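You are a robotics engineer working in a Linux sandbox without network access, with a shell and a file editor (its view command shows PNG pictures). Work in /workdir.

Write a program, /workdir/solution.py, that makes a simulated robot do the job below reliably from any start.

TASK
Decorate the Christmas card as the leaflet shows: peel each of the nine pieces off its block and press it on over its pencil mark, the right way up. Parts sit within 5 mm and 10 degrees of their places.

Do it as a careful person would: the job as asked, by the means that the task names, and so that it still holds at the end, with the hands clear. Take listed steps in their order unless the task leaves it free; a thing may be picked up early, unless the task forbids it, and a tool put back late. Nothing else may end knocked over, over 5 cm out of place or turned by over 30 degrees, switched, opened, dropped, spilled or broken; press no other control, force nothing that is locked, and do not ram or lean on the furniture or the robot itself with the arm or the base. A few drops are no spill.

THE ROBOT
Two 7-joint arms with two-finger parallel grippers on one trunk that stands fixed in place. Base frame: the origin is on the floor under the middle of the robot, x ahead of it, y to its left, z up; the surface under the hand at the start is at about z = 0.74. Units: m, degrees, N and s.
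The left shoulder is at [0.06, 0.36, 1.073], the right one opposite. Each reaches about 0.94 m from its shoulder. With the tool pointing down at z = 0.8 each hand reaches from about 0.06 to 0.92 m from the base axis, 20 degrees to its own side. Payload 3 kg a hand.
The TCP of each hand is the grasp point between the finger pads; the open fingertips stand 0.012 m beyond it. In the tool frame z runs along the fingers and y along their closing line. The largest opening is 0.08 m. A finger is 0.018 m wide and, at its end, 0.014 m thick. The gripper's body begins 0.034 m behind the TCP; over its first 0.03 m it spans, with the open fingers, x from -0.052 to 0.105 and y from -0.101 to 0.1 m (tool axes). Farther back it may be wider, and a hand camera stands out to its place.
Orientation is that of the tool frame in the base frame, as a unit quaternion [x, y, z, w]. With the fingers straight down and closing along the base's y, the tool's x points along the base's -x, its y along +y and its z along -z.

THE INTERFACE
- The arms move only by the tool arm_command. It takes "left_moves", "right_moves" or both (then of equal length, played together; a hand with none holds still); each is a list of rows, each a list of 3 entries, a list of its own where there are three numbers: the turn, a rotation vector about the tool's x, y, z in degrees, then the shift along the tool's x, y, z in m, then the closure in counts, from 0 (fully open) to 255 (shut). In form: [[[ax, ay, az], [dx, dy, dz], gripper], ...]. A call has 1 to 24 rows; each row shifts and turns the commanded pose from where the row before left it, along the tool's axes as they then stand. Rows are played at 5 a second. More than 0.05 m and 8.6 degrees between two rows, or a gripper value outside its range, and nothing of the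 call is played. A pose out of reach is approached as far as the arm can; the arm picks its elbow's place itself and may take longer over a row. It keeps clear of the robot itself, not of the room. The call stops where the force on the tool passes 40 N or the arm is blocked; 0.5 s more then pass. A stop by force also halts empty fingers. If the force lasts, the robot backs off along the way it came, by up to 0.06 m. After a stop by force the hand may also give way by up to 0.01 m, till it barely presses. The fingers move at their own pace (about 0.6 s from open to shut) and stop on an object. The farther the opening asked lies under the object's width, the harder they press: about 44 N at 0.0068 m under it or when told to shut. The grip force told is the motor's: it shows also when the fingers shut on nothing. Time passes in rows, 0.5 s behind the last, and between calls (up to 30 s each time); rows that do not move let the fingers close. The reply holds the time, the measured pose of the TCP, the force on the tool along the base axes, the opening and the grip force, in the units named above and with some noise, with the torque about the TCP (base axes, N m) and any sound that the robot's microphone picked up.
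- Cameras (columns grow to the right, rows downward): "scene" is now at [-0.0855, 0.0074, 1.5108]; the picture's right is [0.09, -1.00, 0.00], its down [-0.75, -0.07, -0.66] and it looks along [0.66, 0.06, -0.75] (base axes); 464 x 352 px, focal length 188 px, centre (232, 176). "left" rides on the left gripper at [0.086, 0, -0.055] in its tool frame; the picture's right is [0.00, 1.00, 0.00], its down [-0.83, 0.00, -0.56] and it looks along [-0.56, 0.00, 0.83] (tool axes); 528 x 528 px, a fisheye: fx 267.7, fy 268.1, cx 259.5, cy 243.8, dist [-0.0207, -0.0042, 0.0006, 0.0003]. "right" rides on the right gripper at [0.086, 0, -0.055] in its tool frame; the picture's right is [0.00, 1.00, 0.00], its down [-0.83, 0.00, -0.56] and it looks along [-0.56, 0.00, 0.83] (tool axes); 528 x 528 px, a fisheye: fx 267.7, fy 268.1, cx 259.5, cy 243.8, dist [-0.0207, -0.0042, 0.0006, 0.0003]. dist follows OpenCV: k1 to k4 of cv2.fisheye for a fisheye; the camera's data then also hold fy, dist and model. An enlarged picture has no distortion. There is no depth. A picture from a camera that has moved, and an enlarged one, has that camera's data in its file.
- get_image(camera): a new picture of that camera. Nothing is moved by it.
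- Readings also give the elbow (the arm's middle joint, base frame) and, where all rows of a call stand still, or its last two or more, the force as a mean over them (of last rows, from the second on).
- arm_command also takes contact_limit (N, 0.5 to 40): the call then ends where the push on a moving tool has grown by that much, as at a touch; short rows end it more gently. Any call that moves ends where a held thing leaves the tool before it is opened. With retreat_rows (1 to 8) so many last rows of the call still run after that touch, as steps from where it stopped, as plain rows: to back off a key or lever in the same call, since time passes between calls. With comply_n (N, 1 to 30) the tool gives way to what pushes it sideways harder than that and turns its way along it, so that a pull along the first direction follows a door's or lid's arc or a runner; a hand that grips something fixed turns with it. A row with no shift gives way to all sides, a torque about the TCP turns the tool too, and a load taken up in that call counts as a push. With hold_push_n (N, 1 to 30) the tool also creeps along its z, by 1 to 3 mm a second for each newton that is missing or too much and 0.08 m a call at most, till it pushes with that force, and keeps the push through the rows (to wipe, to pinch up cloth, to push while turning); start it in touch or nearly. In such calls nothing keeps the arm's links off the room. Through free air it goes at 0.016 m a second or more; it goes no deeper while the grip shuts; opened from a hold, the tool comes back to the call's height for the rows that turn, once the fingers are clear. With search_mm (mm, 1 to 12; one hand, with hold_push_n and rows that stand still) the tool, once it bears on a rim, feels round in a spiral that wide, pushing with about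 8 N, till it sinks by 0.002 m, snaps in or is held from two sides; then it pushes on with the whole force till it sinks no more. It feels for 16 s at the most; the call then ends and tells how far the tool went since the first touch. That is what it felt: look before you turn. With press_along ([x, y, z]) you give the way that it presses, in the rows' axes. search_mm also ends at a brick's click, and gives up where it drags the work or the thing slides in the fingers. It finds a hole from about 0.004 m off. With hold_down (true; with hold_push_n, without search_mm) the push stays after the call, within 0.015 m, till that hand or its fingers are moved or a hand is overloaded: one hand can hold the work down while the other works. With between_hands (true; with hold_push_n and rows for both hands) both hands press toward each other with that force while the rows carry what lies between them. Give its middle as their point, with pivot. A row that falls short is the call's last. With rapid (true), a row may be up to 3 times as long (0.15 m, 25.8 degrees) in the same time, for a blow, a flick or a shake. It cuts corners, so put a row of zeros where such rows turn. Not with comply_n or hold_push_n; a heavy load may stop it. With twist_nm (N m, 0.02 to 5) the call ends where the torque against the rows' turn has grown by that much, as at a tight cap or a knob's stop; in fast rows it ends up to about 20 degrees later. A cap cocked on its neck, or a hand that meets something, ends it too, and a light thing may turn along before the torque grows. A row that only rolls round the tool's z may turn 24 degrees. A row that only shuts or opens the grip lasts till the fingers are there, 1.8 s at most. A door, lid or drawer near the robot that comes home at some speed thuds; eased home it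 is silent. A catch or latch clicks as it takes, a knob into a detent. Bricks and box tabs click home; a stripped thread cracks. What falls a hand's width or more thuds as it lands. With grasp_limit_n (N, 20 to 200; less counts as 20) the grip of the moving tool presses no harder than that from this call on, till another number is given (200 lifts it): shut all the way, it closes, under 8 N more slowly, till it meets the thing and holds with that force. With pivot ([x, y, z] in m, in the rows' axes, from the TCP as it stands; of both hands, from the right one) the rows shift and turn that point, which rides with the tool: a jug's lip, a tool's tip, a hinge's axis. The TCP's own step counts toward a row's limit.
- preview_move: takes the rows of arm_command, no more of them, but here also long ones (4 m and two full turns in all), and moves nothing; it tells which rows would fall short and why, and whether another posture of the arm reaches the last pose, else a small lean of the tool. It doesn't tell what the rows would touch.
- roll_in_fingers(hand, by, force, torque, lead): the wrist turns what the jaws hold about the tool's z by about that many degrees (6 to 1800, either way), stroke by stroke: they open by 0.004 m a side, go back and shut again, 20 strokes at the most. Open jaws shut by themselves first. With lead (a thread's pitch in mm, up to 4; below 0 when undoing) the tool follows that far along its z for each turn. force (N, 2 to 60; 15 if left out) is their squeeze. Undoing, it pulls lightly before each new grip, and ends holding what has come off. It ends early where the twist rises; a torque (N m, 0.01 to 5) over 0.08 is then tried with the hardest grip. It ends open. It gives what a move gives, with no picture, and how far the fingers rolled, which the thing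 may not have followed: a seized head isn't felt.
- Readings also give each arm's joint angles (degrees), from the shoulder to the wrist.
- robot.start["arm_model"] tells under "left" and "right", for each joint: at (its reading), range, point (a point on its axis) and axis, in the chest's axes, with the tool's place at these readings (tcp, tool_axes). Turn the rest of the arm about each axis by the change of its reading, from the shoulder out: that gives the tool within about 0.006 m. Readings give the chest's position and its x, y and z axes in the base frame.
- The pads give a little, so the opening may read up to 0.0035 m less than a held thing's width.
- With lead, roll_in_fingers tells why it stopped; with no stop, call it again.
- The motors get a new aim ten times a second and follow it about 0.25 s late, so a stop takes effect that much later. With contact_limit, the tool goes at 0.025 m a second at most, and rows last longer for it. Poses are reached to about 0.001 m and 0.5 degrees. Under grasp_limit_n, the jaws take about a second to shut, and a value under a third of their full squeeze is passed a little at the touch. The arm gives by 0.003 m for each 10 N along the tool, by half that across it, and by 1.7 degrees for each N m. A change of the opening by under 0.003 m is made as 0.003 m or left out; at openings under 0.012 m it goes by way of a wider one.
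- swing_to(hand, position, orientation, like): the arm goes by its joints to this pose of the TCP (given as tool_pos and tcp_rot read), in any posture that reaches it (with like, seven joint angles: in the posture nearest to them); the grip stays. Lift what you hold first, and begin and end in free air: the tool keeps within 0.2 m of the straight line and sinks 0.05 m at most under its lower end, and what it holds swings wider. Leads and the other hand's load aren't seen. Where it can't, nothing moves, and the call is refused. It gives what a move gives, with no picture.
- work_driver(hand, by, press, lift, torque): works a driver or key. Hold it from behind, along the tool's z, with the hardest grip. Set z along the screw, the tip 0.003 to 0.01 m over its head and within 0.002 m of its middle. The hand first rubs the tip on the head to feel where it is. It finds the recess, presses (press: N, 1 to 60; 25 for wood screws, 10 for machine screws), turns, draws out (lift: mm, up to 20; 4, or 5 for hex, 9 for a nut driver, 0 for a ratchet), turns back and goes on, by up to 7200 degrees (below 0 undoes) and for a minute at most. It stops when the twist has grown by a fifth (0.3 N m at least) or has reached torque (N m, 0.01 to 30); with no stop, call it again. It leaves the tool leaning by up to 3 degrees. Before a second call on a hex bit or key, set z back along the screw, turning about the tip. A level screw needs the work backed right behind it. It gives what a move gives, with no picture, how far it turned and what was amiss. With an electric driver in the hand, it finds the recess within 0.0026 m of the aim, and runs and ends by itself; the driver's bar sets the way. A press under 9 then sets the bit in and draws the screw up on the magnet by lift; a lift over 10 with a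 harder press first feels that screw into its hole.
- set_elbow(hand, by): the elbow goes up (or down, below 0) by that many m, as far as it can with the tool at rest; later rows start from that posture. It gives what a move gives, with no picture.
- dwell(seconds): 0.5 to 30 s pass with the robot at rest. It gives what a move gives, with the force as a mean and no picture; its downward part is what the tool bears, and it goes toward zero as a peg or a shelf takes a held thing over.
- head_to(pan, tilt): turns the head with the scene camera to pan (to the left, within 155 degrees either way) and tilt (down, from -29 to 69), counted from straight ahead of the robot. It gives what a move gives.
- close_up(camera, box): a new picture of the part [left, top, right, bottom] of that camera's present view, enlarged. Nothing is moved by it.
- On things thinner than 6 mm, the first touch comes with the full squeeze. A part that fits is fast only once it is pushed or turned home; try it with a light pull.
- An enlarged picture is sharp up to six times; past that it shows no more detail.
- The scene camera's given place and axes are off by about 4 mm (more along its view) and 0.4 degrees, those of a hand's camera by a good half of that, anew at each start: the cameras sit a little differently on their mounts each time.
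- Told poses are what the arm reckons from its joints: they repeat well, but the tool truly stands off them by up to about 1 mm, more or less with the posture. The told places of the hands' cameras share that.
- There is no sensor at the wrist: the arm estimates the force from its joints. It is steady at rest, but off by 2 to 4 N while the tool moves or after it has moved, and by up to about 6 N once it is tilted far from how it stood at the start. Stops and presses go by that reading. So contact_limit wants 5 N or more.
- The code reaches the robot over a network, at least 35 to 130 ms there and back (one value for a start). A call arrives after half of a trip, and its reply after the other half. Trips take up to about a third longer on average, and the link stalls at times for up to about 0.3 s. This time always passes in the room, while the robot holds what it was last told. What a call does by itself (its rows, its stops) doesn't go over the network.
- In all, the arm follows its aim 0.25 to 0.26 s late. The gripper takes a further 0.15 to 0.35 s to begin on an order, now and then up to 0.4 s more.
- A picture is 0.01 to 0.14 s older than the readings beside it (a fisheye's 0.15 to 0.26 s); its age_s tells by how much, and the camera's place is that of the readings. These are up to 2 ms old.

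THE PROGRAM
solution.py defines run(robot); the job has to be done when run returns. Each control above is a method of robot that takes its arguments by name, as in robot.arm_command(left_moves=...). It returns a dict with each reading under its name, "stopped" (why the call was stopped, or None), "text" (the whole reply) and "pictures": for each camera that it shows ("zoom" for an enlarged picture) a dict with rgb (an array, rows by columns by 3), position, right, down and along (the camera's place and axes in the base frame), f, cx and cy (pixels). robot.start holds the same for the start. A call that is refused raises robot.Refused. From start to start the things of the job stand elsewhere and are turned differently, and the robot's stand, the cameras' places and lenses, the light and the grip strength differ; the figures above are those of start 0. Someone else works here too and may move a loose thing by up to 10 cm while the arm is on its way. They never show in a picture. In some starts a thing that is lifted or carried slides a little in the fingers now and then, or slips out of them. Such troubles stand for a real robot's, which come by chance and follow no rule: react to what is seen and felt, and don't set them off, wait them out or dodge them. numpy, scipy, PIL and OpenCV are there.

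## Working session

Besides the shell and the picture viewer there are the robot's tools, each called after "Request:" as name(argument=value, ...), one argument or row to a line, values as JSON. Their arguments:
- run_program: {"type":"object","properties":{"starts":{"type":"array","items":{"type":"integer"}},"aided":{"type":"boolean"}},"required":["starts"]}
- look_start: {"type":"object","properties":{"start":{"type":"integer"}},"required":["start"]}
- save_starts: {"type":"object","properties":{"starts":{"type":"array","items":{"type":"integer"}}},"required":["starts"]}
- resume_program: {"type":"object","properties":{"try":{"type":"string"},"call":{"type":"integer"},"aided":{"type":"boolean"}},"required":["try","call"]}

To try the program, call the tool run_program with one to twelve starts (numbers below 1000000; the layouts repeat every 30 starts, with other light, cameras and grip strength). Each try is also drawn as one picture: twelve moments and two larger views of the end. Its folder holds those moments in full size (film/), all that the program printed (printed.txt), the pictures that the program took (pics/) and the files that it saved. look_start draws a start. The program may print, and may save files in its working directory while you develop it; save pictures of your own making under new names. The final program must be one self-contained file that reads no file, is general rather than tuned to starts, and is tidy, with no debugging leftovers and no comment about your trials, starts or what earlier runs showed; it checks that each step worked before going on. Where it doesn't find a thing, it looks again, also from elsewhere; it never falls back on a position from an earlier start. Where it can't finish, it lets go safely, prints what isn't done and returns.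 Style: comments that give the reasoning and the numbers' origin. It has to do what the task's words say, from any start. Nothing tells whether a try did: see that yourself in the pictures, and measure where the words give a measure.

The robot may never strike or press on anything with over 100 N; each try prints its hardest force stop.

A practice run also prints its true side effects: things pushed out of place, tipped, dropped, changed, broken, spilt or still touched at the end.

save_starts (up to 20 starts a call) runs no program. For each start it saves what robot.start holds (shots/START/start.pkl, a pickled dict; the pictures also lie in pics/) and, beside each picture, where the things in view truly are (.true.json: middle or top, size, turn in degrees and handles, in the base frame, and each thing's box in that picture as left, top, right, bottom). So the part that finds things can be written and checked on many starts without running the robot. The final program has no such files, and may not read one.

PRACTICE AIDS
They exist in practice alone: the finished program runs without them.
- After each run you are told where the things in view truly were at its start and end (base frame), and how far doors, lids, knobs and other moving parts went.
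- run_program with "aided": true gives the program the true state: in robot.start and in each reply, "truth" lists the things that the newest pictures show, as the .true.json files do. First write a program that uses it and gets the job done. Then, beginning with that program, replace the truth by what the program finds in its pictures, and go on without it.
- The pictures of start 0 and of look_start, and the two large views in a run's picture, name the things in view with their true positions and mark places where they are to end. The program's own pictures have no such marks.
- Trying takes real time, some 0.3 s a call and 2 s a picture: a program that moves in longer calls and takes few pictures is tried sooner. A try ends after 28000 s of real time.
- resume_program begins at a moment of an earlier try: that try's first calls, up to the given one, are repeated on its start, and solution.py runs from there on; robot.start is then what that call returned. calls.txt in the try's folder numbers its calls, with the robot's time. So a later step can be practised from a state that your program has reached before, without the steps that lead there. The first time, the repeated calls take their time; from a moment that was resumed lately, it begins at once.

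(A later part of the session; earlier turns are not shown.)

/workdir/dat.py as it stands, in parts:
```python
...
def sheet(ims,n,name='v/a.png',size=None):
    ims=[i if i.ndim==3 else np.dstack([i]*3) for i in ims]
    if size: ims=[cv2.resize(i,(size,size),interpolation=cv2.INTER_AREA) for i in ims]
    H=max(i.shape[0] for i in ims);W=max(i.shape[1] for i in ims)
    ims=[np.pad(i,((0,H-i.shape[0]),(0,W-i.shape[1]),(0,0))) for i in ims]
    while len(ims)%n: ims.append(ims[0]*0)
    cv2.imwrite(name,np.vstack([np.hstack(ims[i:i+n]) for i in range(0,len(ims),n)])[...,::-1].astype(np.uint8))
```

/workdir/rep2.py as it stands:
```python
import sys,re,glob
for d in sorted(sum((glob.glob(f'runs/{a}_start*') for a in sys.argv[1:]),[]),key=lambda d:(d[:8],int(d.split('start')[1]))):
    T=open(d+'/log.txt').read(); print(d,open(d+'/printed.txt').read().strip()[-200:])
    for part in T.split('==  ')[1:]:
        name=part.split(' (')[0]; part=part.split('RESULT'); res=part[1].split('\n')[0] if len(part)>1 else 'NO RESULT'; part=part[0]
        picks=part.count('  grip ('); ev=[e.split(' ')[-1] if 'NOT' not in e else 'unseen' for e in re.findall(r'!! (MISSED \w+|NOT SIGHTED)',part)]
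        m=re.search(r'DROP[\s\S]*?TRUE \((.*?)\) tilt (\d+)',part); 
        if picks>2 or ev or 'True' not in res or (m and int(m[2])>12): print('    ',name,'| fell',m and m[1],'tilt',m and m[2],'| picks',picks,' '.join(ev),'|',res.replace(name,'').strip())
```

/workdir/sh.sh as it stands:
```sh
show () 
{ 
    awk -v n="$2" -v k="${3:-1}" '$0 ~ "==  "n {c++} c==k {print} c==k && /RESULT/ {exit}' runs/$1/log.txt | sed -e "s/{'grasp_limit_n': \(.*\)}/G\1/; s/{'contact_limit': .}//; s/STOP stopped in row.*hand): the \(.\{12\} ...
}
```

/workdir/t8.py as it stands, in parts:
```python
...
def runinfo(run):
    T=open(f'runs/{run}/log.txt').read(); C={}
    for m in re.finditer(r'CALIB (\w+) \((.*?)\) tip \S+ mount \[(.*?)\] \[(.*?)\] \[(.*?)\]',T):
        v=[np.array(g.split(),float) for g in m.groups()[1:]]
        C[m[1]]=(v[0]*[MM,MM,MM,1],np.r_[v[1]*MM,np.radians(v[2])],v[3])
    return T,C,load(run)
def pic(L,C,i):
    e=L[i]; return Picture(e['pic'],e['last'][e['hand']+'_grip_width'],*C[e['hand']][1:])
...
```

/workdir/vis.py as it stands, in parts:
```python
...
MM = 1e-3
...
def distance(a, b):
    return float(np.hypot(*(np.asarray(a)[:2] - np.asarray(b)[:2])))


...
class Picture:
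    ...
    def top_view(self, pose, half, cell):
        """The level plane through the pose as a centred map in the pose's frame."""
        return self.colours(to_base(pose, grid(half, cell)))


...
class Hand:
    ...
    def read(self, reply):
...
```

Request:
run_program(
  starts=[27,28,34,35,36,37,38,39],
  aided=true,
)

```text
start 27: the program ran to its end; ended at 442 s after 308 calls; force stops 0; side effects: none; picture: runs/033_start27/film.png
truly, at the start (base frame, m): fir twig middle [0.64, 0.175, 0.761], turned -90.0 degrees; holly garland middle [0.515, -0.225, 0.761], turned -90.0 degrees; large pine cone middle [0.67, 0.105, 0.761], turned -110.0 degrees; small pine cone middle [0.58, 0.105, 0.761], turned -65.0 degrees; greeting strip middle [0.58, -0.225, 0.761], turned -84.0 degrees; wired ribbon bow middle [0.51, 0.14, 0.764], turned -100.0 degrees; red jewel middle [0.655, -0.225, 0.762], turned -90.0 degrees; red jewel middle [0.655, -0.27, 0.762], turned -90.0 degrees; card blank middle [0.61, -0.04, 0.76], turned -90.0 degrees; teal project board middle [0.6, -0.04, 0.751], turned -90.0 degrees
truly, at the end (base frame, m): fir twig middle [0.64, 0.0, 0.763], turned -88.0 degrees; holly garland middle [0.543, -0.041, 0.763], turned -91.0 degrees; large pine cone middle [0.62, -0.043, 0.763], turned -90.0 degrees; small pine cone middle [0.672, -0.044, 0.763], turned -90.0 degrees; greeting strip middle [0.574, -0.064, 0.763], turned -90.0 degrees; wired ribbon bow middle [0.573, -0.004, 0.766], turned -96.0 degrees; red jewel middle [0.608, -0.083, 0.764], turned -91.0 degrees; gold jewel middle [0.649, -0.023, 0.764], turned 48.0 degrees; red jewel middle [0.641, -0.102, 0.767], turned 2.0 degrees; card blank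 middle [0.611, -0.04, 0.76], turned -90.0 degrees; teal project board middle [0.601, -0.04, 0.751], turned -90.0 degrees; leaflet middle [0.896, -0.025, 0.873], turned -96.0 degrees; folded red t-shirt middle [0.595, 0.656, 0.771], turned -89.0 degrees; folded red t-shirt middle [0.605, 0.66, 0.75], turned -91.0 degrees
Not done: red jewel, gold jewel

start 28: the program ran to its end; ended at 507 s after 318 calls; force stops 1, the hardest at 40 N; side effects: none; picture: runs/033_start28/film.png
truly, at the start (base frame, m): fir twig middle [0.49, 0.225, 0.761], turned -90.0 degrees; holly garland middle [0.365, -0.175, 0.761], turned -90.0 degrees; large pine cone middle [0.52, 0.155, 0.761], turned -110.0 degrees; small pine cone middle [0.43, 0.155, 0.761], turned -65.0 degrees; greeting strip middle [0.43, -0.175, 0.761], turned -84.0 degrees; wired ribbon bow middle [0.36, 0.19, 0.764], turned -100.0 degrees; red jewel middle [0.505, -0.175, 0.762], turned -90.0 degrees; gold jewel middle [0.505, -0.13, 0.762], turned -90.0 degrees; red jewel middle [0.505, -0.22, 0.762], turned -90.0 degrees; leaflet middle [0.713, -0.013, 0.873], turned -93.0 degrees; card blank middle [0.46, 0.01, 0.76], turned -90.0 degrees; teal project board middle [0.45, 0.01, 0.751], turned -90.0 degrees
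truly, at the end (base frame, m): fir twig middle [0.488, -0.028, 0.752], turned -79.0 degrees; holly garland middle [0.427, -0.162, 0.763], turned -76.0 degrees; large pine cone middle [0.501, -0.146, 0.763], turned -76.0 degrees; small pine cone middle [0.553, -0.132, 0.763], turned -75.0 degrees; greeting strip middle [0.463, -0.178, 0.763], turned -75.0 degrees; wired ribbon bow middle [0.445, -0.117, 0.766], turned -74.0 degrees; red jewel middle [0.498, -0.187, 0.764], turned -76.0 degrees; gold jewel middle [0.533, -0.181, 0.764], turned -73.0 degrees; red jewel middle [0.563, -0.171, 0.764], turned -74.0 degrees; leaflet middle [0.734, -0.003, 0.873], turned -87.0 degrees; card blank middle [0.492, -0.145, 0.76], turned -76.0 degrees; teal project board middle [0.483, -0.147, 0.751], turned -76.0 degrees
Not done: fir twig

start 34: the program ran to its end; ended at 461 s after 330 calls; force stops 1, the hardest at 40 N; side effects: none; picture: runs/033_start34/film.png
truly, at the start (base frame, m): fir twig middle [0.59, 0.175, 0.761], turned -90.0 degrees; holly garland middle [0.465, -0.225, 0.761], turned -90.0 degrees; large pine cone middle [0.62, 0.105, 0.761], turned -110.0 degrees; small pine cone middle [0.53, 0.105, 0.761], turned -65.0 degrees; greeting strip middle [0.53, -0.225, 0.761], turned -84.0 degrees; wired ribbon bow middle [0.46, 0.14, 0.764], turned -100.0 degrees; red jewel middle [0.605, -0.225, 0.762], turned -90.0 degrees; gold jewel middle [0.605, -0.18, 0.762], turned -90.0 degrees; red jewel middle [0.605, -0.27, 0.762], turned -90.0 degrees; card blank middle [0.56, -0.04, 0.76], turned -90.0 degrees; teal project board middle [0.55, -0.04, 0.751], turned -90.0 degrees; leaflet middle [0.846, -0.025, 0.873], turned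 -97.0 degrees
truly, at the end (base frame, m): fir twig middle [0.589, 0.001, 0.763], turned -88.0 degrees; holly garland middle [0.491, -0.04, 0.763], turned -89.0 degrees; large pine cone middle [0.567, -0.044, 0.763], turned -89.0 degrees; small pine cone middle [0.62, -0.044, 0.763], turned -90.0 degrees; greeting strip middle [0.521, -0.066, 0.763], turned -90.0 degrees; wired ribbon bow middle [0.519, -0.006, 0.766], turned -93.0 degrees; red jewel middle [0.553, -0.051, 0.767], turned 30.0 degrees; gold jewel middle [0.587, -0.086, 0.764], turned -88.0 degrees; red jewel middle [0.62, -0.083, 0.764], turned -44.0 degrees; card blank middle [0.559, -0.04, 0.76], turned -90.0 degrees; teal project board middle [0.548, -0.04, 0.751], turned -90.0 degrees; leaflet middle [0.846, -0.025, 0.873], turned -97.0 degrees; folded red t-shirt middle [0.545, 0.656, 0.771], turned -89.0 degrees; folded red t-shirt middle [0.555, 0.66, 0.75], turned -91.0 degrees
Not done: red jewel

start 35: the program ran to its end; ended at 339 s after 228 calls; force stops 1, the hardest at 40 N; side effects: none; picture: runs/033_start35/film.png
truly, at the start (base frame, m): fir twig middle [0.49, 0.275, 0.761], turned -90.0 degrees; holly garland middle [0.365, -0.125, 0.761], turned -90.0 degrees; large pine cone middle [0.52, 0.205, 0.761], turned -110.0 degrees; small pine cone middle [0.43, 0.205, 0.761], turned -65.0 degrees; greeting strip middle [0.43, -0.125, 0.761], turned -84.0 degrees; wired ribbon bow middle [0.36, 0.24, 0.764], turned -100.0 degrees; red jewel middle [0.505, -0.125, 0.762], turned -90.0 degrees; gold jewel middle [0.505, -0.08, 0.762], turned -90.0 degrees; red jewel middle [0.505, -0.17, 0.762], turned -90.0 degrees; leaflet middle [0.757, 0.051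, 0.873], turned -86.0 degrees; card blank middle [0.46, 0.06, 0.76], turned -90.0 degrees; teal project board middle [0.45, 0.06, 0.751], turned -90.0 degrees
truly, at the end (base frame, m): fir twig middle [0.488, 0.101, 0.763], turned -88.0 degrees; holly garland middle [0.391, 0.059, 0.763], turned -91.0 degrees; large pine cone middle [0.468, 0.056, 0.763], turned -90.0 degrees; small pine cone middle [0.521, 0.057, 0.763], turned -91.0 degrees; greeting strip middle [0.422, 0.038, 0.763], turned -90.0 degrees; wired ribbon bow middle [0.421, 0.095, 0.766], turned -92.0 degrees; red jewel middle [0.455, 0.018, 0.764], turned 46.0 degrees; gold jewel middle [0.488, 0.014, 0.764], turned -90.0 degrees; red jewel middle [0.521, 0.018, 0.764], turned -86.0 degrees; card blank middle [0.46, 0.059, 0.76], turned -90.0 degrees; teal project board middle [0.45, 0.06, 0.751], turned -90.0 degrees; leaflet middle [0.757, 0.051, 0.873], turned -86.0 degrees; folded red t-shirt middle [0.445, 0.755, 0.771], turned -89.0 degrees; folded red t-shirt middle [0.455, 0.76, 0.75], turned -91.0 degrees
All nine pieces are on their marks.

start 36: the program ran to its end; ended at 361 s after 246 calls; force stops 0; side effects: none; picture: runs/033_start36/film.png
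truly, at the start (base frame, m): fir twig middle [0.64, 0.125, 0.761], turned -90.0 degrees; holly garland middle [0.515, -0.275, 0.761], turned -90.0 degrees; large pine cone middle [0.67, 0.055, 0.761], turned -110.0 degrees; small pine cone middle [0.58, 0.055, 0.761], turned -65.0 degrees; greeting strip middle [0.58, -0.275, 0.761], turned -84.0 degrees; wired ribbon bow middle [0.51, 0.09, 0.764], turned -100.0 degrees; red jewel middle [0.655, -0.275, 0.762], turned -90.0 degrees; gold jewel middle [0.655, -0.23, 0.762], turned -90.0 degrees; red jewel middle [0.655, -0.32, 0.762], turned -90.0 degrees; card blank middle [0.61, -0.09, 0.76], turned -90.0 degrees; teal project board middle [0.6, -0.09, 0.751], turned -90.0 degrees; leaflet middle [0.894, 0.0, 0.873], turned -100.0 degrees
truly, at the end (base frame, m): fir twig middle [0.642, -0.049, 0.763], turned -88.0 degrees; holly garland middle [0.542, -0.09, 0.763], turned -89.0 degrees; large pine cone middle [0.619, -0.092, 0.763], turned -89.0 degrees; small pine cone middle [0.673, -0.094, 0.763], turned -90.0 degrees; greeting strip middle [0.573, -0.114, 0.763], turned -90.0 degrees; wired ribbon bow middle [0.572, -0.054, 0.766], turned -91.0 degrees; red jewel middle [0.606, -0.134, 0.764], turned -89.0 degrees; gold jewel middle [0.639, -0.136, 0.764], turned -90.0 degrees; red jewel middle [0.671, -0.134, 0.764], turned -88.0 degrees; card blank middle [0.611, -0.09, 0.76], turned -90.0 degrees; teal project board middle [0.6, -0.09, 0.751], turned -90.0 degrees; leaflet middle [0.894, 0.0, 0.873], turned -100.0 degrees; folded red t-shirt middle [0.595, 0.606, 0.771], turned -89.0 degrees; folded red t-shirt middle [0.605, 0.61, 0.75], turned -91.0 degrees
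All nine pieces are on their marks.

start 37: the program ran to its end; ended at 711 s after 441 calls; force stops 1, the hardest at 40 N; side effects: none; picture: runs/033_start37/film.png
truly, at the start (base frame, m): fir twig middle [0.54, 0.125, 0.761], turned -90.0 degrees; holly garland middle [0.415, -0.275, 0.761], turned -90.0 degrees; large pine cone middle [0.57, 0.055, 0.761], turned -110.0 degrees; small pine cone middle [0.48, 0.055, 0.761], turned -65.0 degrees; greeting strip middle [0.48, -0.275, 0.761], turned -84.0 degrees; wired ribbon bow middle [0.41, 0.09, 0.764], turned -100.0 degrees; red jewel middle [0.555, -0.275, 0.762], turned -90.0 degrees; gold jewel middle [0.555, -0.23, 0.762], turned -90.0 degrees; red jewel middle [0.555, -0.32, 0.762], turned -90.0 degrees; card blank middle [0.51, -0.09, 0.76], turned -90.0 degrees; teal project board middle [0.5, -0.09, 0.751], turned -90.0 degrees; leaflet middle [0.781, -0.04, 0.873], turned -94.0 degrees
truly, at the end (base frame, m): fir twig middle [0.568, 0.019, 0.752], turned -90.0 degrees; holly garland middle [0.511, -0.301, 0.752], turned 101.0 degrees; large pine cone middle [0.672, 0.103, 0.742], turned -174.0 degrees; small pine cone middle [0.573, -0.097, 0.763], turned -90.0 degrees; greeting strip middle [0.473, -0.121, 0.763], turned -90.0 degrees; wired ribbon bow middle [0.388, 0.016, 0.755], turned -37.0 degrees; red jewel middle [0.509, -0.139, 0.764], turned -89.0 degrees; gold jewel middle [0.542, -0.14, 0.764], turned -90.0 degrees; red jewel middle [0.573, -0.137, 0.764], turned -47.0 degrees; card blank middle [0.511, -0.094, 0.76], turned -90.0 degrees; teal project board middle [0.501, -0.095, 0.751], turned -90.0 degrees; leaflet middle [0.815, -0.045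, 0.873], turned -98.0 degrees; folded red t-shirt middle [0.495, 0.606, 0.771], turned -89.0 degrees; folded red t-shirt middle [0.505, 0.61, 0.75], turned -91.0 degrees
Not done: fir twig, holly garland, large pine cone, ribbon bow

start 38: the program ran to its end; ended at 409 s after 281 calls; force stops 2, the hardest at 40 N; side effects: none; picture: runs/033_start38/film.png
truly, at the start (base frame, m): fir twig middle [0.54, 0.225, 0.761], turned -90.0 degrees; holly garland middle [0.415, -0.175, 0.761], turned -90.0 degrees; large pine cone middle [0.57, 0.155, 0.761], turned -110.0 degrees; small pine cone middle [0.48, 0.155, 0.761], turned -65.0 degrees; greeting strip middle [0.48, -0.175, 0.761], turned -84.0 degrees; wired ribbon bow middle [0.41, 0.19, 0.764], turned -100.0 degrees; red jewel middle [0.555, -0.175, 0.762], turned -90.0 degrees; gold jewel middle [0.555, -0.13, 0.762], turned -90.0 degrees; red jewel middle [0.555, -0.22, 0.762], turned -90.0 degrees; card blank middle [0.51, 0.01, 0.76], turned -90.0 degrees; teal project board middle [0.5, 0.01, 0.751], turned -90.0 degrees; leaflet middle [0.806, -0.014, 0.873], turned -94.0 degrees
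truly, at the end (base frame, m): fir twig middle [0.541, 0.051, 0.763], turned -89.0 degrees; holly garland middle [0.442, 0.013, 0.763], turned -90.0 degrees; large pine cone middle [0.516, 0.008, 0.763], turned -89.0 degrees; small pine cone middle [0.571, 0.011, 0.763], turned -91.0 degrees; greeting strip middle [0.472, -0.013, 0.763], turned -91.0 degrees; wired ribbon bow middle [0.471, 0.047, 0.766], turned -93.0 degrees; gold jewel middle [0.538, -0.034, 0.764], turned -90.0 degrees; red jewel middle [0.57, -0.031, 0.764], turned -89.0 degrees; card blank middle [0.509, 0.011, 0.76], turned -90.0 degrees; teal project board middle [0.5, 0.011, 0.751], turned -90.0 degrees; leaflet middle [0.806, -0.014, 0.873], turned -94.0 degrees; folded red t-shirt middle [0.495, 0.705, 0.771], turned -89.0 degrees; folded red t-shirt middle [0.505, 0.709, 0.75], turned -91.0 degrees
Not done: red jewel

start 39: the program ran to its end; ended at 549 s after 351 calls; force stops 0; side effects: none; picture: runs/033_start39/film.png
truly, at the start (base frame, m): fir twig middle [0.54, 0.175, 0.761], turned -90.0 degrees; holly garland middle [0.415, -0.225, 0.761], turned -90.0 degrees; large pine cone middle [0.57, 0.105, 0.761], turned -110.0 degrees; small pine cone middle [0.48, 0.105, 0.761], turned -65.0 degrees; greeting strip middle [0.48, -0.225, 0.761], turned -84.0 degrees; wired ribbon bow middle [0.41, 0.14, 0.764], turned -100.0 degrees; red jewel middle [0.555, -0.225, 0.762], turned -90.0 degrees; gold jewel middle [0.555, -0.18, 0.762], turned -90.0 degrees; red jewel middle [0.555, -0.27, 0.762], turned -90.0 degrees; card blank middle [0.51, -0.04, 0.76], turned -90.0 degrees; teal project board middle [0.5, -0.04, 0.751], turned -90.0 degrees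; leaflet middle [0.798, -0.059, 0.873], turned -102.0 degrees
truly, at the end (base frame, m): fir twig middle [0.55, -0.016, 0.752], turned -71.0 degrees; holly garland middle [0.48, -0.152, 0.763], turned -74.0 degrees; large pine cone middle [0.553, -0.134, 0.763], turned -74.0 degrees; small pine cone middle [0.604, -0.12, 0.763], turned -74.0 degrees; greeting strip middle [0.516, -0.167, 0.763], turned -75.0 degrees; wired ribbon bow middle [0.499, -0.11, 0.766], turned -75.0 degrees; red jewel middle [0.553, -0.177, 0.764], turned -74.0 degrees; gold jewel middle [0.588, -0.17, 0.764], turned -121.0 degrees; red jewel middle [0.616, -0.158, 0.764], turned -73.0 degrees; card blank middle [0.546, -0.134, 0.76], turned -74.0 degrees; teal project board middle [0.536, -0.137, 0.751], turned -74.0 degrees; leaflet middle [0.848, -0.04, 0.873], turned -91.0 degrees
Not done: fir twig
```

```bash
cd /workdir; python rep2.py 033; grep -h "20}" runs/033_start27/log.txt | awk '{print $1,$18,$19,$20}' | head -12
```

```text
runs/033_start27 Not done: red jewel, gold jewel
     small pine cone | fell 21.4 61.0 -5.1 11.1 tilt 15 | picks 2  | True (0.4 -2.3 0.0 -0.1)
     red jewel | fell 44.9 -184.6 -4.1 0.1 tilt 0 | picks 2 unseen unseen unseen unseen unseen | False None
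     gold jewel | fell 30.7 -109.2 -13.1 -9.0 tilt 0 | picks 9 unseen unseen pick pick | False (7.8 62.1 0.0 0.0)
runs/033_start28 Not done: fir twig
     fir twig | fell 28.3 83.6 -5.8 1.2 tilt 0 | picks 12 pick pick pick pick pick carry unseen unseen pick pick pick pick carry | False (5.5 64.3 -11.0 1.9)
     holly garland | fell -79.4 -76.0 -8.8 -0.4 tilt 7 | picks 2 unseen | True (-0.1 -0.5 -0.0 -0.1)
     ribbon bow | fell -70.9 114.4 -14.8 -6.4 tilt 14 | picks 2  | True (-0.0 2.9 -0.0 0.2)
runs/033_start34 Not done: red jewel
     ribbon bow | fell -55.6 73.2 -4.2 -3.0 tilt 4 | picks 5 pick pick pick | True (-1.1 -1.7 0.0 -3.7)
     red jewel | fell 14.3 -104.0 -13.2 161.8 tilt 180 | picks 6 unseen unseen pick unseen unseen unseen unseen pick unseen unseen unseen unseen unseen | False None
runs/033_start35 All nine pieces are on their marks.
     greeting strip | fell -35.4 -103.1 -11.9 2.5 tilt 13 | picks 2  | True (-0.5 2.1 0.0 0.3)
runs/033_start36 All nine pieces are on their marks.
     holly garland | fell -82.3 -102.3 -7.5 0.9 tilt 9 | picks 3 carry | True (-0.2 -0.1 0.0 0.6)
     ribbon bow | fell -69.3 108.4 -7.5 -6.5 tilt 16 | picks 3  | True (0.1 -0.6 0.0 -0.7)
runs/033_start37 Not done: fir twig, holly garland, large pine cone, ribbon bow
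     fir twig | fell 30.5 103.5 -11.6 2.0 tilt 24 | picks 12 pick carry pick pick pick pick pick pick pick pick pick | False (26.2 73.5 -4.4 -0.6)
     holly garland | fell -80.7 -100.4 -1.6 -1.0 tilt 2 | picks 2 carry unseen unseen | False None
     large pine cone | fell None tilt None | picks 12 unseen unseen pick pick pick pick pick pick pick pick pick pick pick pick | False (146.6 198.4 -11.0 -83.1)
     ribbon bow | fell -68.7 107.4 -10.6 -4.8 tilt 16 | picks 12 pick pick pick pick pick pick pick pick pick pick pick | False (-85.6 70.6 -11.0 57.6)
     red jewel | fell 58.1 -73.1 -1.6 0.2 tilt 13 | picks 3 pick | True (0.4 -1.4 0.0 0.0)
runs/033_start38 Not done: red jewel
     large pine cone | fell 43.1 96.3 -14.8 -15.3 tilt 26 | picks 4 pick | True (-0.7 0.9 0.0 0.6)
     red jewel | fell 15.1 -105.2 -11.8 -179.3 tilt 180 | picks 2 unseen unseen unseen unseen unseen | False None
runs/033_start39 Not done: fir twig
     fir twig | fell 28.7 105.1 -17.3 2.1 tilt 23 | picks 12 pick carry unseen unseen pick pick carry pick pick pick pick pick pick | False (8.3 65.9 -6.5 2.7)
     large pine cone | fell 27.6 65.0 -8.3 20.9 tilt 5 | picks 7 pick pick pick pick pick | True (-1.2 2.2 0.0 0.0)
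74.3 w 26.9 12.3
94.8 w 23.3 15.9
107.2 w 23.3 16.0
127.4 w 52.8 9.9
128.2 w 52.6 18.0
138.2 w 52.3 16.5
157.7 w 26.2 11.5
168.6 w 34.3 16.9
189.8 w 61.2 16.8
202.0 w 15.4 7.7
202.8 w 15.1 16.3
222.3 w 39.1 16.2
```

```bash
cd /workdir; . ./sh.sh; show 033_start39 "fir twig" | grep -v 'find.*60 90' | grep -E 'grip \(|G20 |STOP|!!|follow|find_card|find.*10 15' | head -24; echo; show 033_start28 "fir twig" | grep -v 'find.*60 90' | grep -E 'grip \(|G20 |STOP|!!|follow|find_card|find.*10 15' | head -42|tail -38
```

```text
  71.5   find fir twig #17 10 15 -> (29.5 215.8 -1.8 0.0) 0.99 0.12s TRUE (29.4 215.1 -7.3 0.1) tilt 0
  71.5  grip (-5.0 0.0 0.5 -0.0) at (24.5 215.8 -1.5 0.0) open 41.0 width 27.0 slope [-0. -0.] 0.19s
  75.7    play l 1 (24.8 216.3 -1.6 0.4)  F [-0.2, 1.6, -0.3] w 26.6 17.1 G20 
  78.5 !! DROP fir twig (24.8 117.9 -2.0 0.0)
  80.2   find fir twig #18 10 15 -> (23.2 109.9 -3.1 0.2) 0.33 0.14s TRUE (28.7 105.1 -17.3 2.1) tilt 23
  80.2  grip (-21.5 -6.6 4.3 -120.0) at (7.9 98.4 -2.0 -118.6) open 67.2 width 53.2 slope [ -1. -21.] 0.19s
  91.2    play l 1 (7.7 97.6 -1.7 -118.8)  F [-0.7, 1.2, -1.4] w 43.4 0.1 G20 
  92.0    play l 1 (7.5 97.2 -1.4 -118.9)  F [0.8, 1.0, -1.1] w 23.8 0.0 G20 
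  92.8    play l 1 (7.5 97.3 -1.4 -118.9)  F [0.8, 0.9, -1.1] w 2.6 0.0 G20 
  94.3 !! MISSED pick fir twig (29.2 105.5 -6.6 1.4)
  98.3   find fir twig #19 10 15 -> (31.3 112.7 -10.7 2.9) 0.98 0.12s TRUE (30.7 112.1 -16.3 3.1) tilt 0
  98.3  grip (24.2 15.0 0.5 -105.0) at (54.7 128.9 -10.5 -102.1) open 67.5 width 53.5 slope [-0. -0.] 0.17s
 105.2    play l 1 (56.1 128.8 -10.5 -102.0)  F [2.0, -0.7, -0.1] w 43.2 1.0 G20 
 106.0    play l 1 (55.7 127.2 -10.1 -102.4)  F [5.6, -3.2, -0.2] w 33.1 16.9 G20 
 108.6   follow #20 False (510.0 -40.0 766.3 -0.1)
 110.7    play l 15 (51.3 40.3 56.2 -70.7)  F [-0.5, 1.4, 0.4] w 11.8 0.2  STOP held thing l -0.32 
 110.7 find_card left (541.6 -126.6 766.3 16.2)
 112.3 !! MISSED carry fir twig (14.0 30.2 -11.0 2.9)
 115.3   follow #22 True (542.3 -127.1 766.3 16.1)
 115.3   find fir twig #22 10 15 -> (17.8 36.3 -10.8 1.0) 0.36 0.12s TRUE (26.0 109.2 -16.3 -1.1) tilt 0
 115.3 !! NOT SIGHTED fir twig
 120.8 find_card left (542.8 -128.2 766.3 16.2)
 122.4   follow #24 True (541.8 -126.8 766.3 16.2)
 122.4   find fir twig #24 10 15 -> (19.0 35.6 -8.2 0.9) 0.37 0.13s TRUE (26.5 108.7 -16.3 -1.2) tilt 0

  75.5 !! DROP fir twig (24.5 118.1 -2.0 0.1)
  76.7   find fir twig #18 10 15 -> (21.7 126.5 -4.4 9.1) 0.16 0.14s TRUE (28.3 83.6 -5.8 1.2) tilt 0
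  76.7  grip (-5.0 0.1 2.0 -0.0) at (24.1 85.1 0.0 1.1) open 40.8 width 26.8 slope [-0. -0.] 0.16s
  84.6    play l 1 (24.5 85.2 0.1 1.1)  F [0.6, 0.2, 0.5] w 24.6 0.1 G20 
  85.3    play l 1 (24.3 85.4 4.0 1.1)  F [0.6, 1.6, 6.5] w 11.9 6.3 G20 
  86.1    play l 1 (24.6 84.9 1.5 1.2)  F [-1.9, -2.3, 3.1] w 0.0 32.5 G20 
  87.7 !! MISSED pick fir twig (29.1 85.0 -2.0 1.1)
  89.1   find fir twig #19 10 15 -> (27.8 91.0 -3.3 10.4) 0.33 0.10s TRUE (25.3 104.6 -16.8 8.2) tilt 21
  89.1  grip (-30.7 -10.6 3.9 -120.0) at (-3.8 92.1 -2.0 -112.9) open 54.9 width 40.9 slope [ -2. -22.] 0.17s
  99.6    play l 1 (-4.3 91.9 -2.0 -113.1)  F [-0.4, 0.0, 3.9] w 38.5 0.3 G20 
 100.2    play l 1 (-4.5 92.0 -2.0 -113.1)  F [1.0, -0.1, 0.6] w 34.5 0.1 G20 STOP force on the -0.36 ['stops so far: 1, the hardest at 40 N']
 103.0    play l 1 (-4.5 92.0 -2.0 -113.1)  F [0.8, -0.4, 0.0] w 0.0 15.7 G20 
 104.3 !! MISSED pick fir twig (25.4 106.3 -6.4 7.1)
 108.0   find fir twig #20 10 15 -> (30.2 111.5 -10.6 1.1) 0.98 0.11s TRUE (29.3 110.6 -14.8 1.2) tilt 0
 108.0  grip (24.3 14.9 0.5 -105.0) at (54.3 126.9 -10.5 -103.9) open 66.3 width 52.3 slope [-0. -0.] 0.19s
 114.8    play l 1 (54.7 125.9 -10.1 -104.1)  F [2.2, -0.8, -1.0] w 46.2 0.9 G20 
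 115.5    play l 1 (55.3 125.4 -9.6 -104.2)  F [2.4, -4.6, -1.0] w 32.3 6.2 G20 
 116.2    play l 1 (54.9 125.0 -9.6 -104.8)  F [0.5, -4.0, 1.3] w 30.6 15.2 G20 
 117.4 !! MISSED pick fir twig (30.3 111.6 -11.0 1.1)
 120.9   find fir twig #21 10 15 -> (22.1 110.7 -11.0 -2.9) 0.99 0.10s TRUE (21.3 109.6 -14.8 -2.8) tilt 0
 120.9  grip (-30.5 10.7 0.5 -60.0) at (-7.8 123.0 -10.5 -62.9) open 49.1 width 41.1 slope [-0. -0.] 0.17s
 126.9    play l 1 (-7.9 125.6 -10.9 -62.2)  F [-1.2, 4.7, 0.4] w 34.3 10.0 G20 
 127.7    play l 1 (-7.5 125.6 -10.8 -62.8)  F [0.3, 3.9, -0.2] w 25.1 1.5 G20 
 128.4    play l 1 (-6.5 125.6 -10.9 -62.3)  F [2.6, 6.8, 0.1] w 13.2 2.4 G20 
 130.1 !! MISSED pick fir twig (22.1 110.7 -11.0 -2.9)
 132.6   find fir twig #22 10 15 -> (30.8 107.6 -11.3 5.0) 0.98 0.09s TRUE (30.3 106.6 -14.8 5.2) tilt 0
 132.6  grip (-21.4 -6.7 4.3 -120.0) at (8.9 99.3 -2.0 -115.0) open 67.1 width 53.1 slope [ -1. -20.] 0.15s
 138.0    play l 4 (9.5 99.9 1.1 -115.2)  F [-0.2, -0.9, 1.3] w 67.5 0.1  STOP force on the -0.36 ['stops so far: 1, the hardest at 40 N']
 138.0 !! MISSED pick fir twig (29.7 107.8 -6.8 5.0)
 141.9   find fir twig #23 10 15 -> (30.9 108.0 -11.1 5.0) 0.98 0.09s TRUE (30.3 106.6 -14.8 5.2) tilt 0
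 141.9  grip (24.3 14.9 0.5 -105.0) at (53.0 125.0 -11.0 -100.0) open 66.3 width 52.3 slope [ -1. -20.] 0.17s
 152.9    play l 1 (53.0 122.5 -10.9 -100.1)  F [0.8, -6.5, 1.0] w 34.5 19.0 G20 
 156.1   follow #24 False (460.4 10.5 764.8 -0.2)
 157.5    play l 14 (51.7 39.0 63.1 -67.8)  F [1.2, -0.9, -0.4] w 26.4 0.0  STOP held thing l -0.36 ['stops so far: 1, the hardest at 40 N']
 157.5 find_card left (479.6 -83.1 764.8 15.0)
 159.2 !! MISSED carry fir twig (9.3 23.5 -6.9 5.0)
 162.2   follow #26 True (477.7 -80.8 764.8 13.2)
 162.2   find fir twig #26 10 15 -> (19.3 27.9 -10.3 2.6) 0.26 0.12s TRUE (34.1 114.0 -14.8 1.8) tilt 0
```

```bash
cd /workdir; cat > t10.py <<'E'
from t8 import *
ims=[]
for run in sys.argv[1:]:
    T,C,L=runinfo(run); n=0; last=None
    for m in re.finditer(r'find (\w+ jewel) #(\d+) 10 15 .*TRUE \((.*?)\) tilt (\d+)',T):
        i=int(m[2]); ts=[t for t in L[i]['truth'] if t['name']==m[1]]; p=pic(L,C,i)
        ts=[t for t in ts if distance(t['centre'],p.origin)<0.07 and t['centre'][2]<0.77]
        for t in ts:
            if t['tilt']>100 or (n<2 and t['centre'][2]<0.756):
                if last==t['centre']: continue
                last=t['centre']
                rgb,seen=p.top_view(np.array([*t['centre'][:2],C['right'][0][2]-0.761+t['centre'][2],0]),0.016,0.16*MM); a=np.clip(rgb*1.5,0,255)[::-1,::-1].astype(np.uint8).copy()
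                cv2.putText(a,f"{run[-2:]} #{i} {t['tilt']}",(2,14),0,0.5,(255,255,255)); ims.append(a); n+=t['tilt']<100
sheet(ims[:21],7)
E
python t10.py 033_start34 033_start38 031_start28 033_start27 033_start36; python - <<'E'
import re,glob
for d in sorted(glob.glob('/workdir/runs/02[69]_start*')+glob.glob('/workdir/runs/030_start*')):
    T=open(d+'/log.txt').read()
    for m in re.finditer(r'(play . (\d+) \((.*?)\).*STOP stopped in row (\d+).*left the tool)[\s\S]*?find (.*?) #.*TRUE \((.*?)\) tilt (\d+)',T):
        print(d[-11:],m[5],'rows',m[4],'/',m[2],'hand',m[3],'| fell',m[6],m[7])
E
```

```text
/026_start1 greeting strip rows 10 / 11 hand -36.2 -45.8 15.7 0.8 | fell -31.4 -128.5 -12.1 4.0 9
029_start10 large pine cone rows 10 / 11 hand 15.0 15.3 16.3 -92.7 | fell 44.6 97.3 -13.3 -1.3 23
029_start10 small pine cone rows 9 / 12 hand 16.1 68.6 16.5 12.8 | fell -21.1 140.8 -4.3 19.5 0
029_start14 gold jewel rows 8 / 9 hand 30.2 -49.5 15.9 89.6 | fell 40.2 -104.8 -13.3 -12.8 0
030_start16 ribbon bow rows 11 / 11 hand -33.7 36.0 21.3 0.2 | fell -64.7 101.2 -9.5 -4.2 23
030_start18 large pine cone rows 9 / 11 hand 23.9 44.5 16.2 -96.7 | fell 52.6 129.5 -16.7 -23.2 26
030_start21 gold jewel rows 9 / 9 hand 29.6 -45.0 16.1 89.9 | fell 35.7 -77.1 -4.2 -12.2 0
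030_start22 fir twig rows 7 / 11 hand 24.8 158.4 16.8 0.8 | fell 25.9 214.2 -2.2 -1.9 0
030_start22 fir twig rows 11 / 11 hand 24.6 39.6 16.6 2.1 | fell 22.2 66.2 -2.2 1.1 7
```

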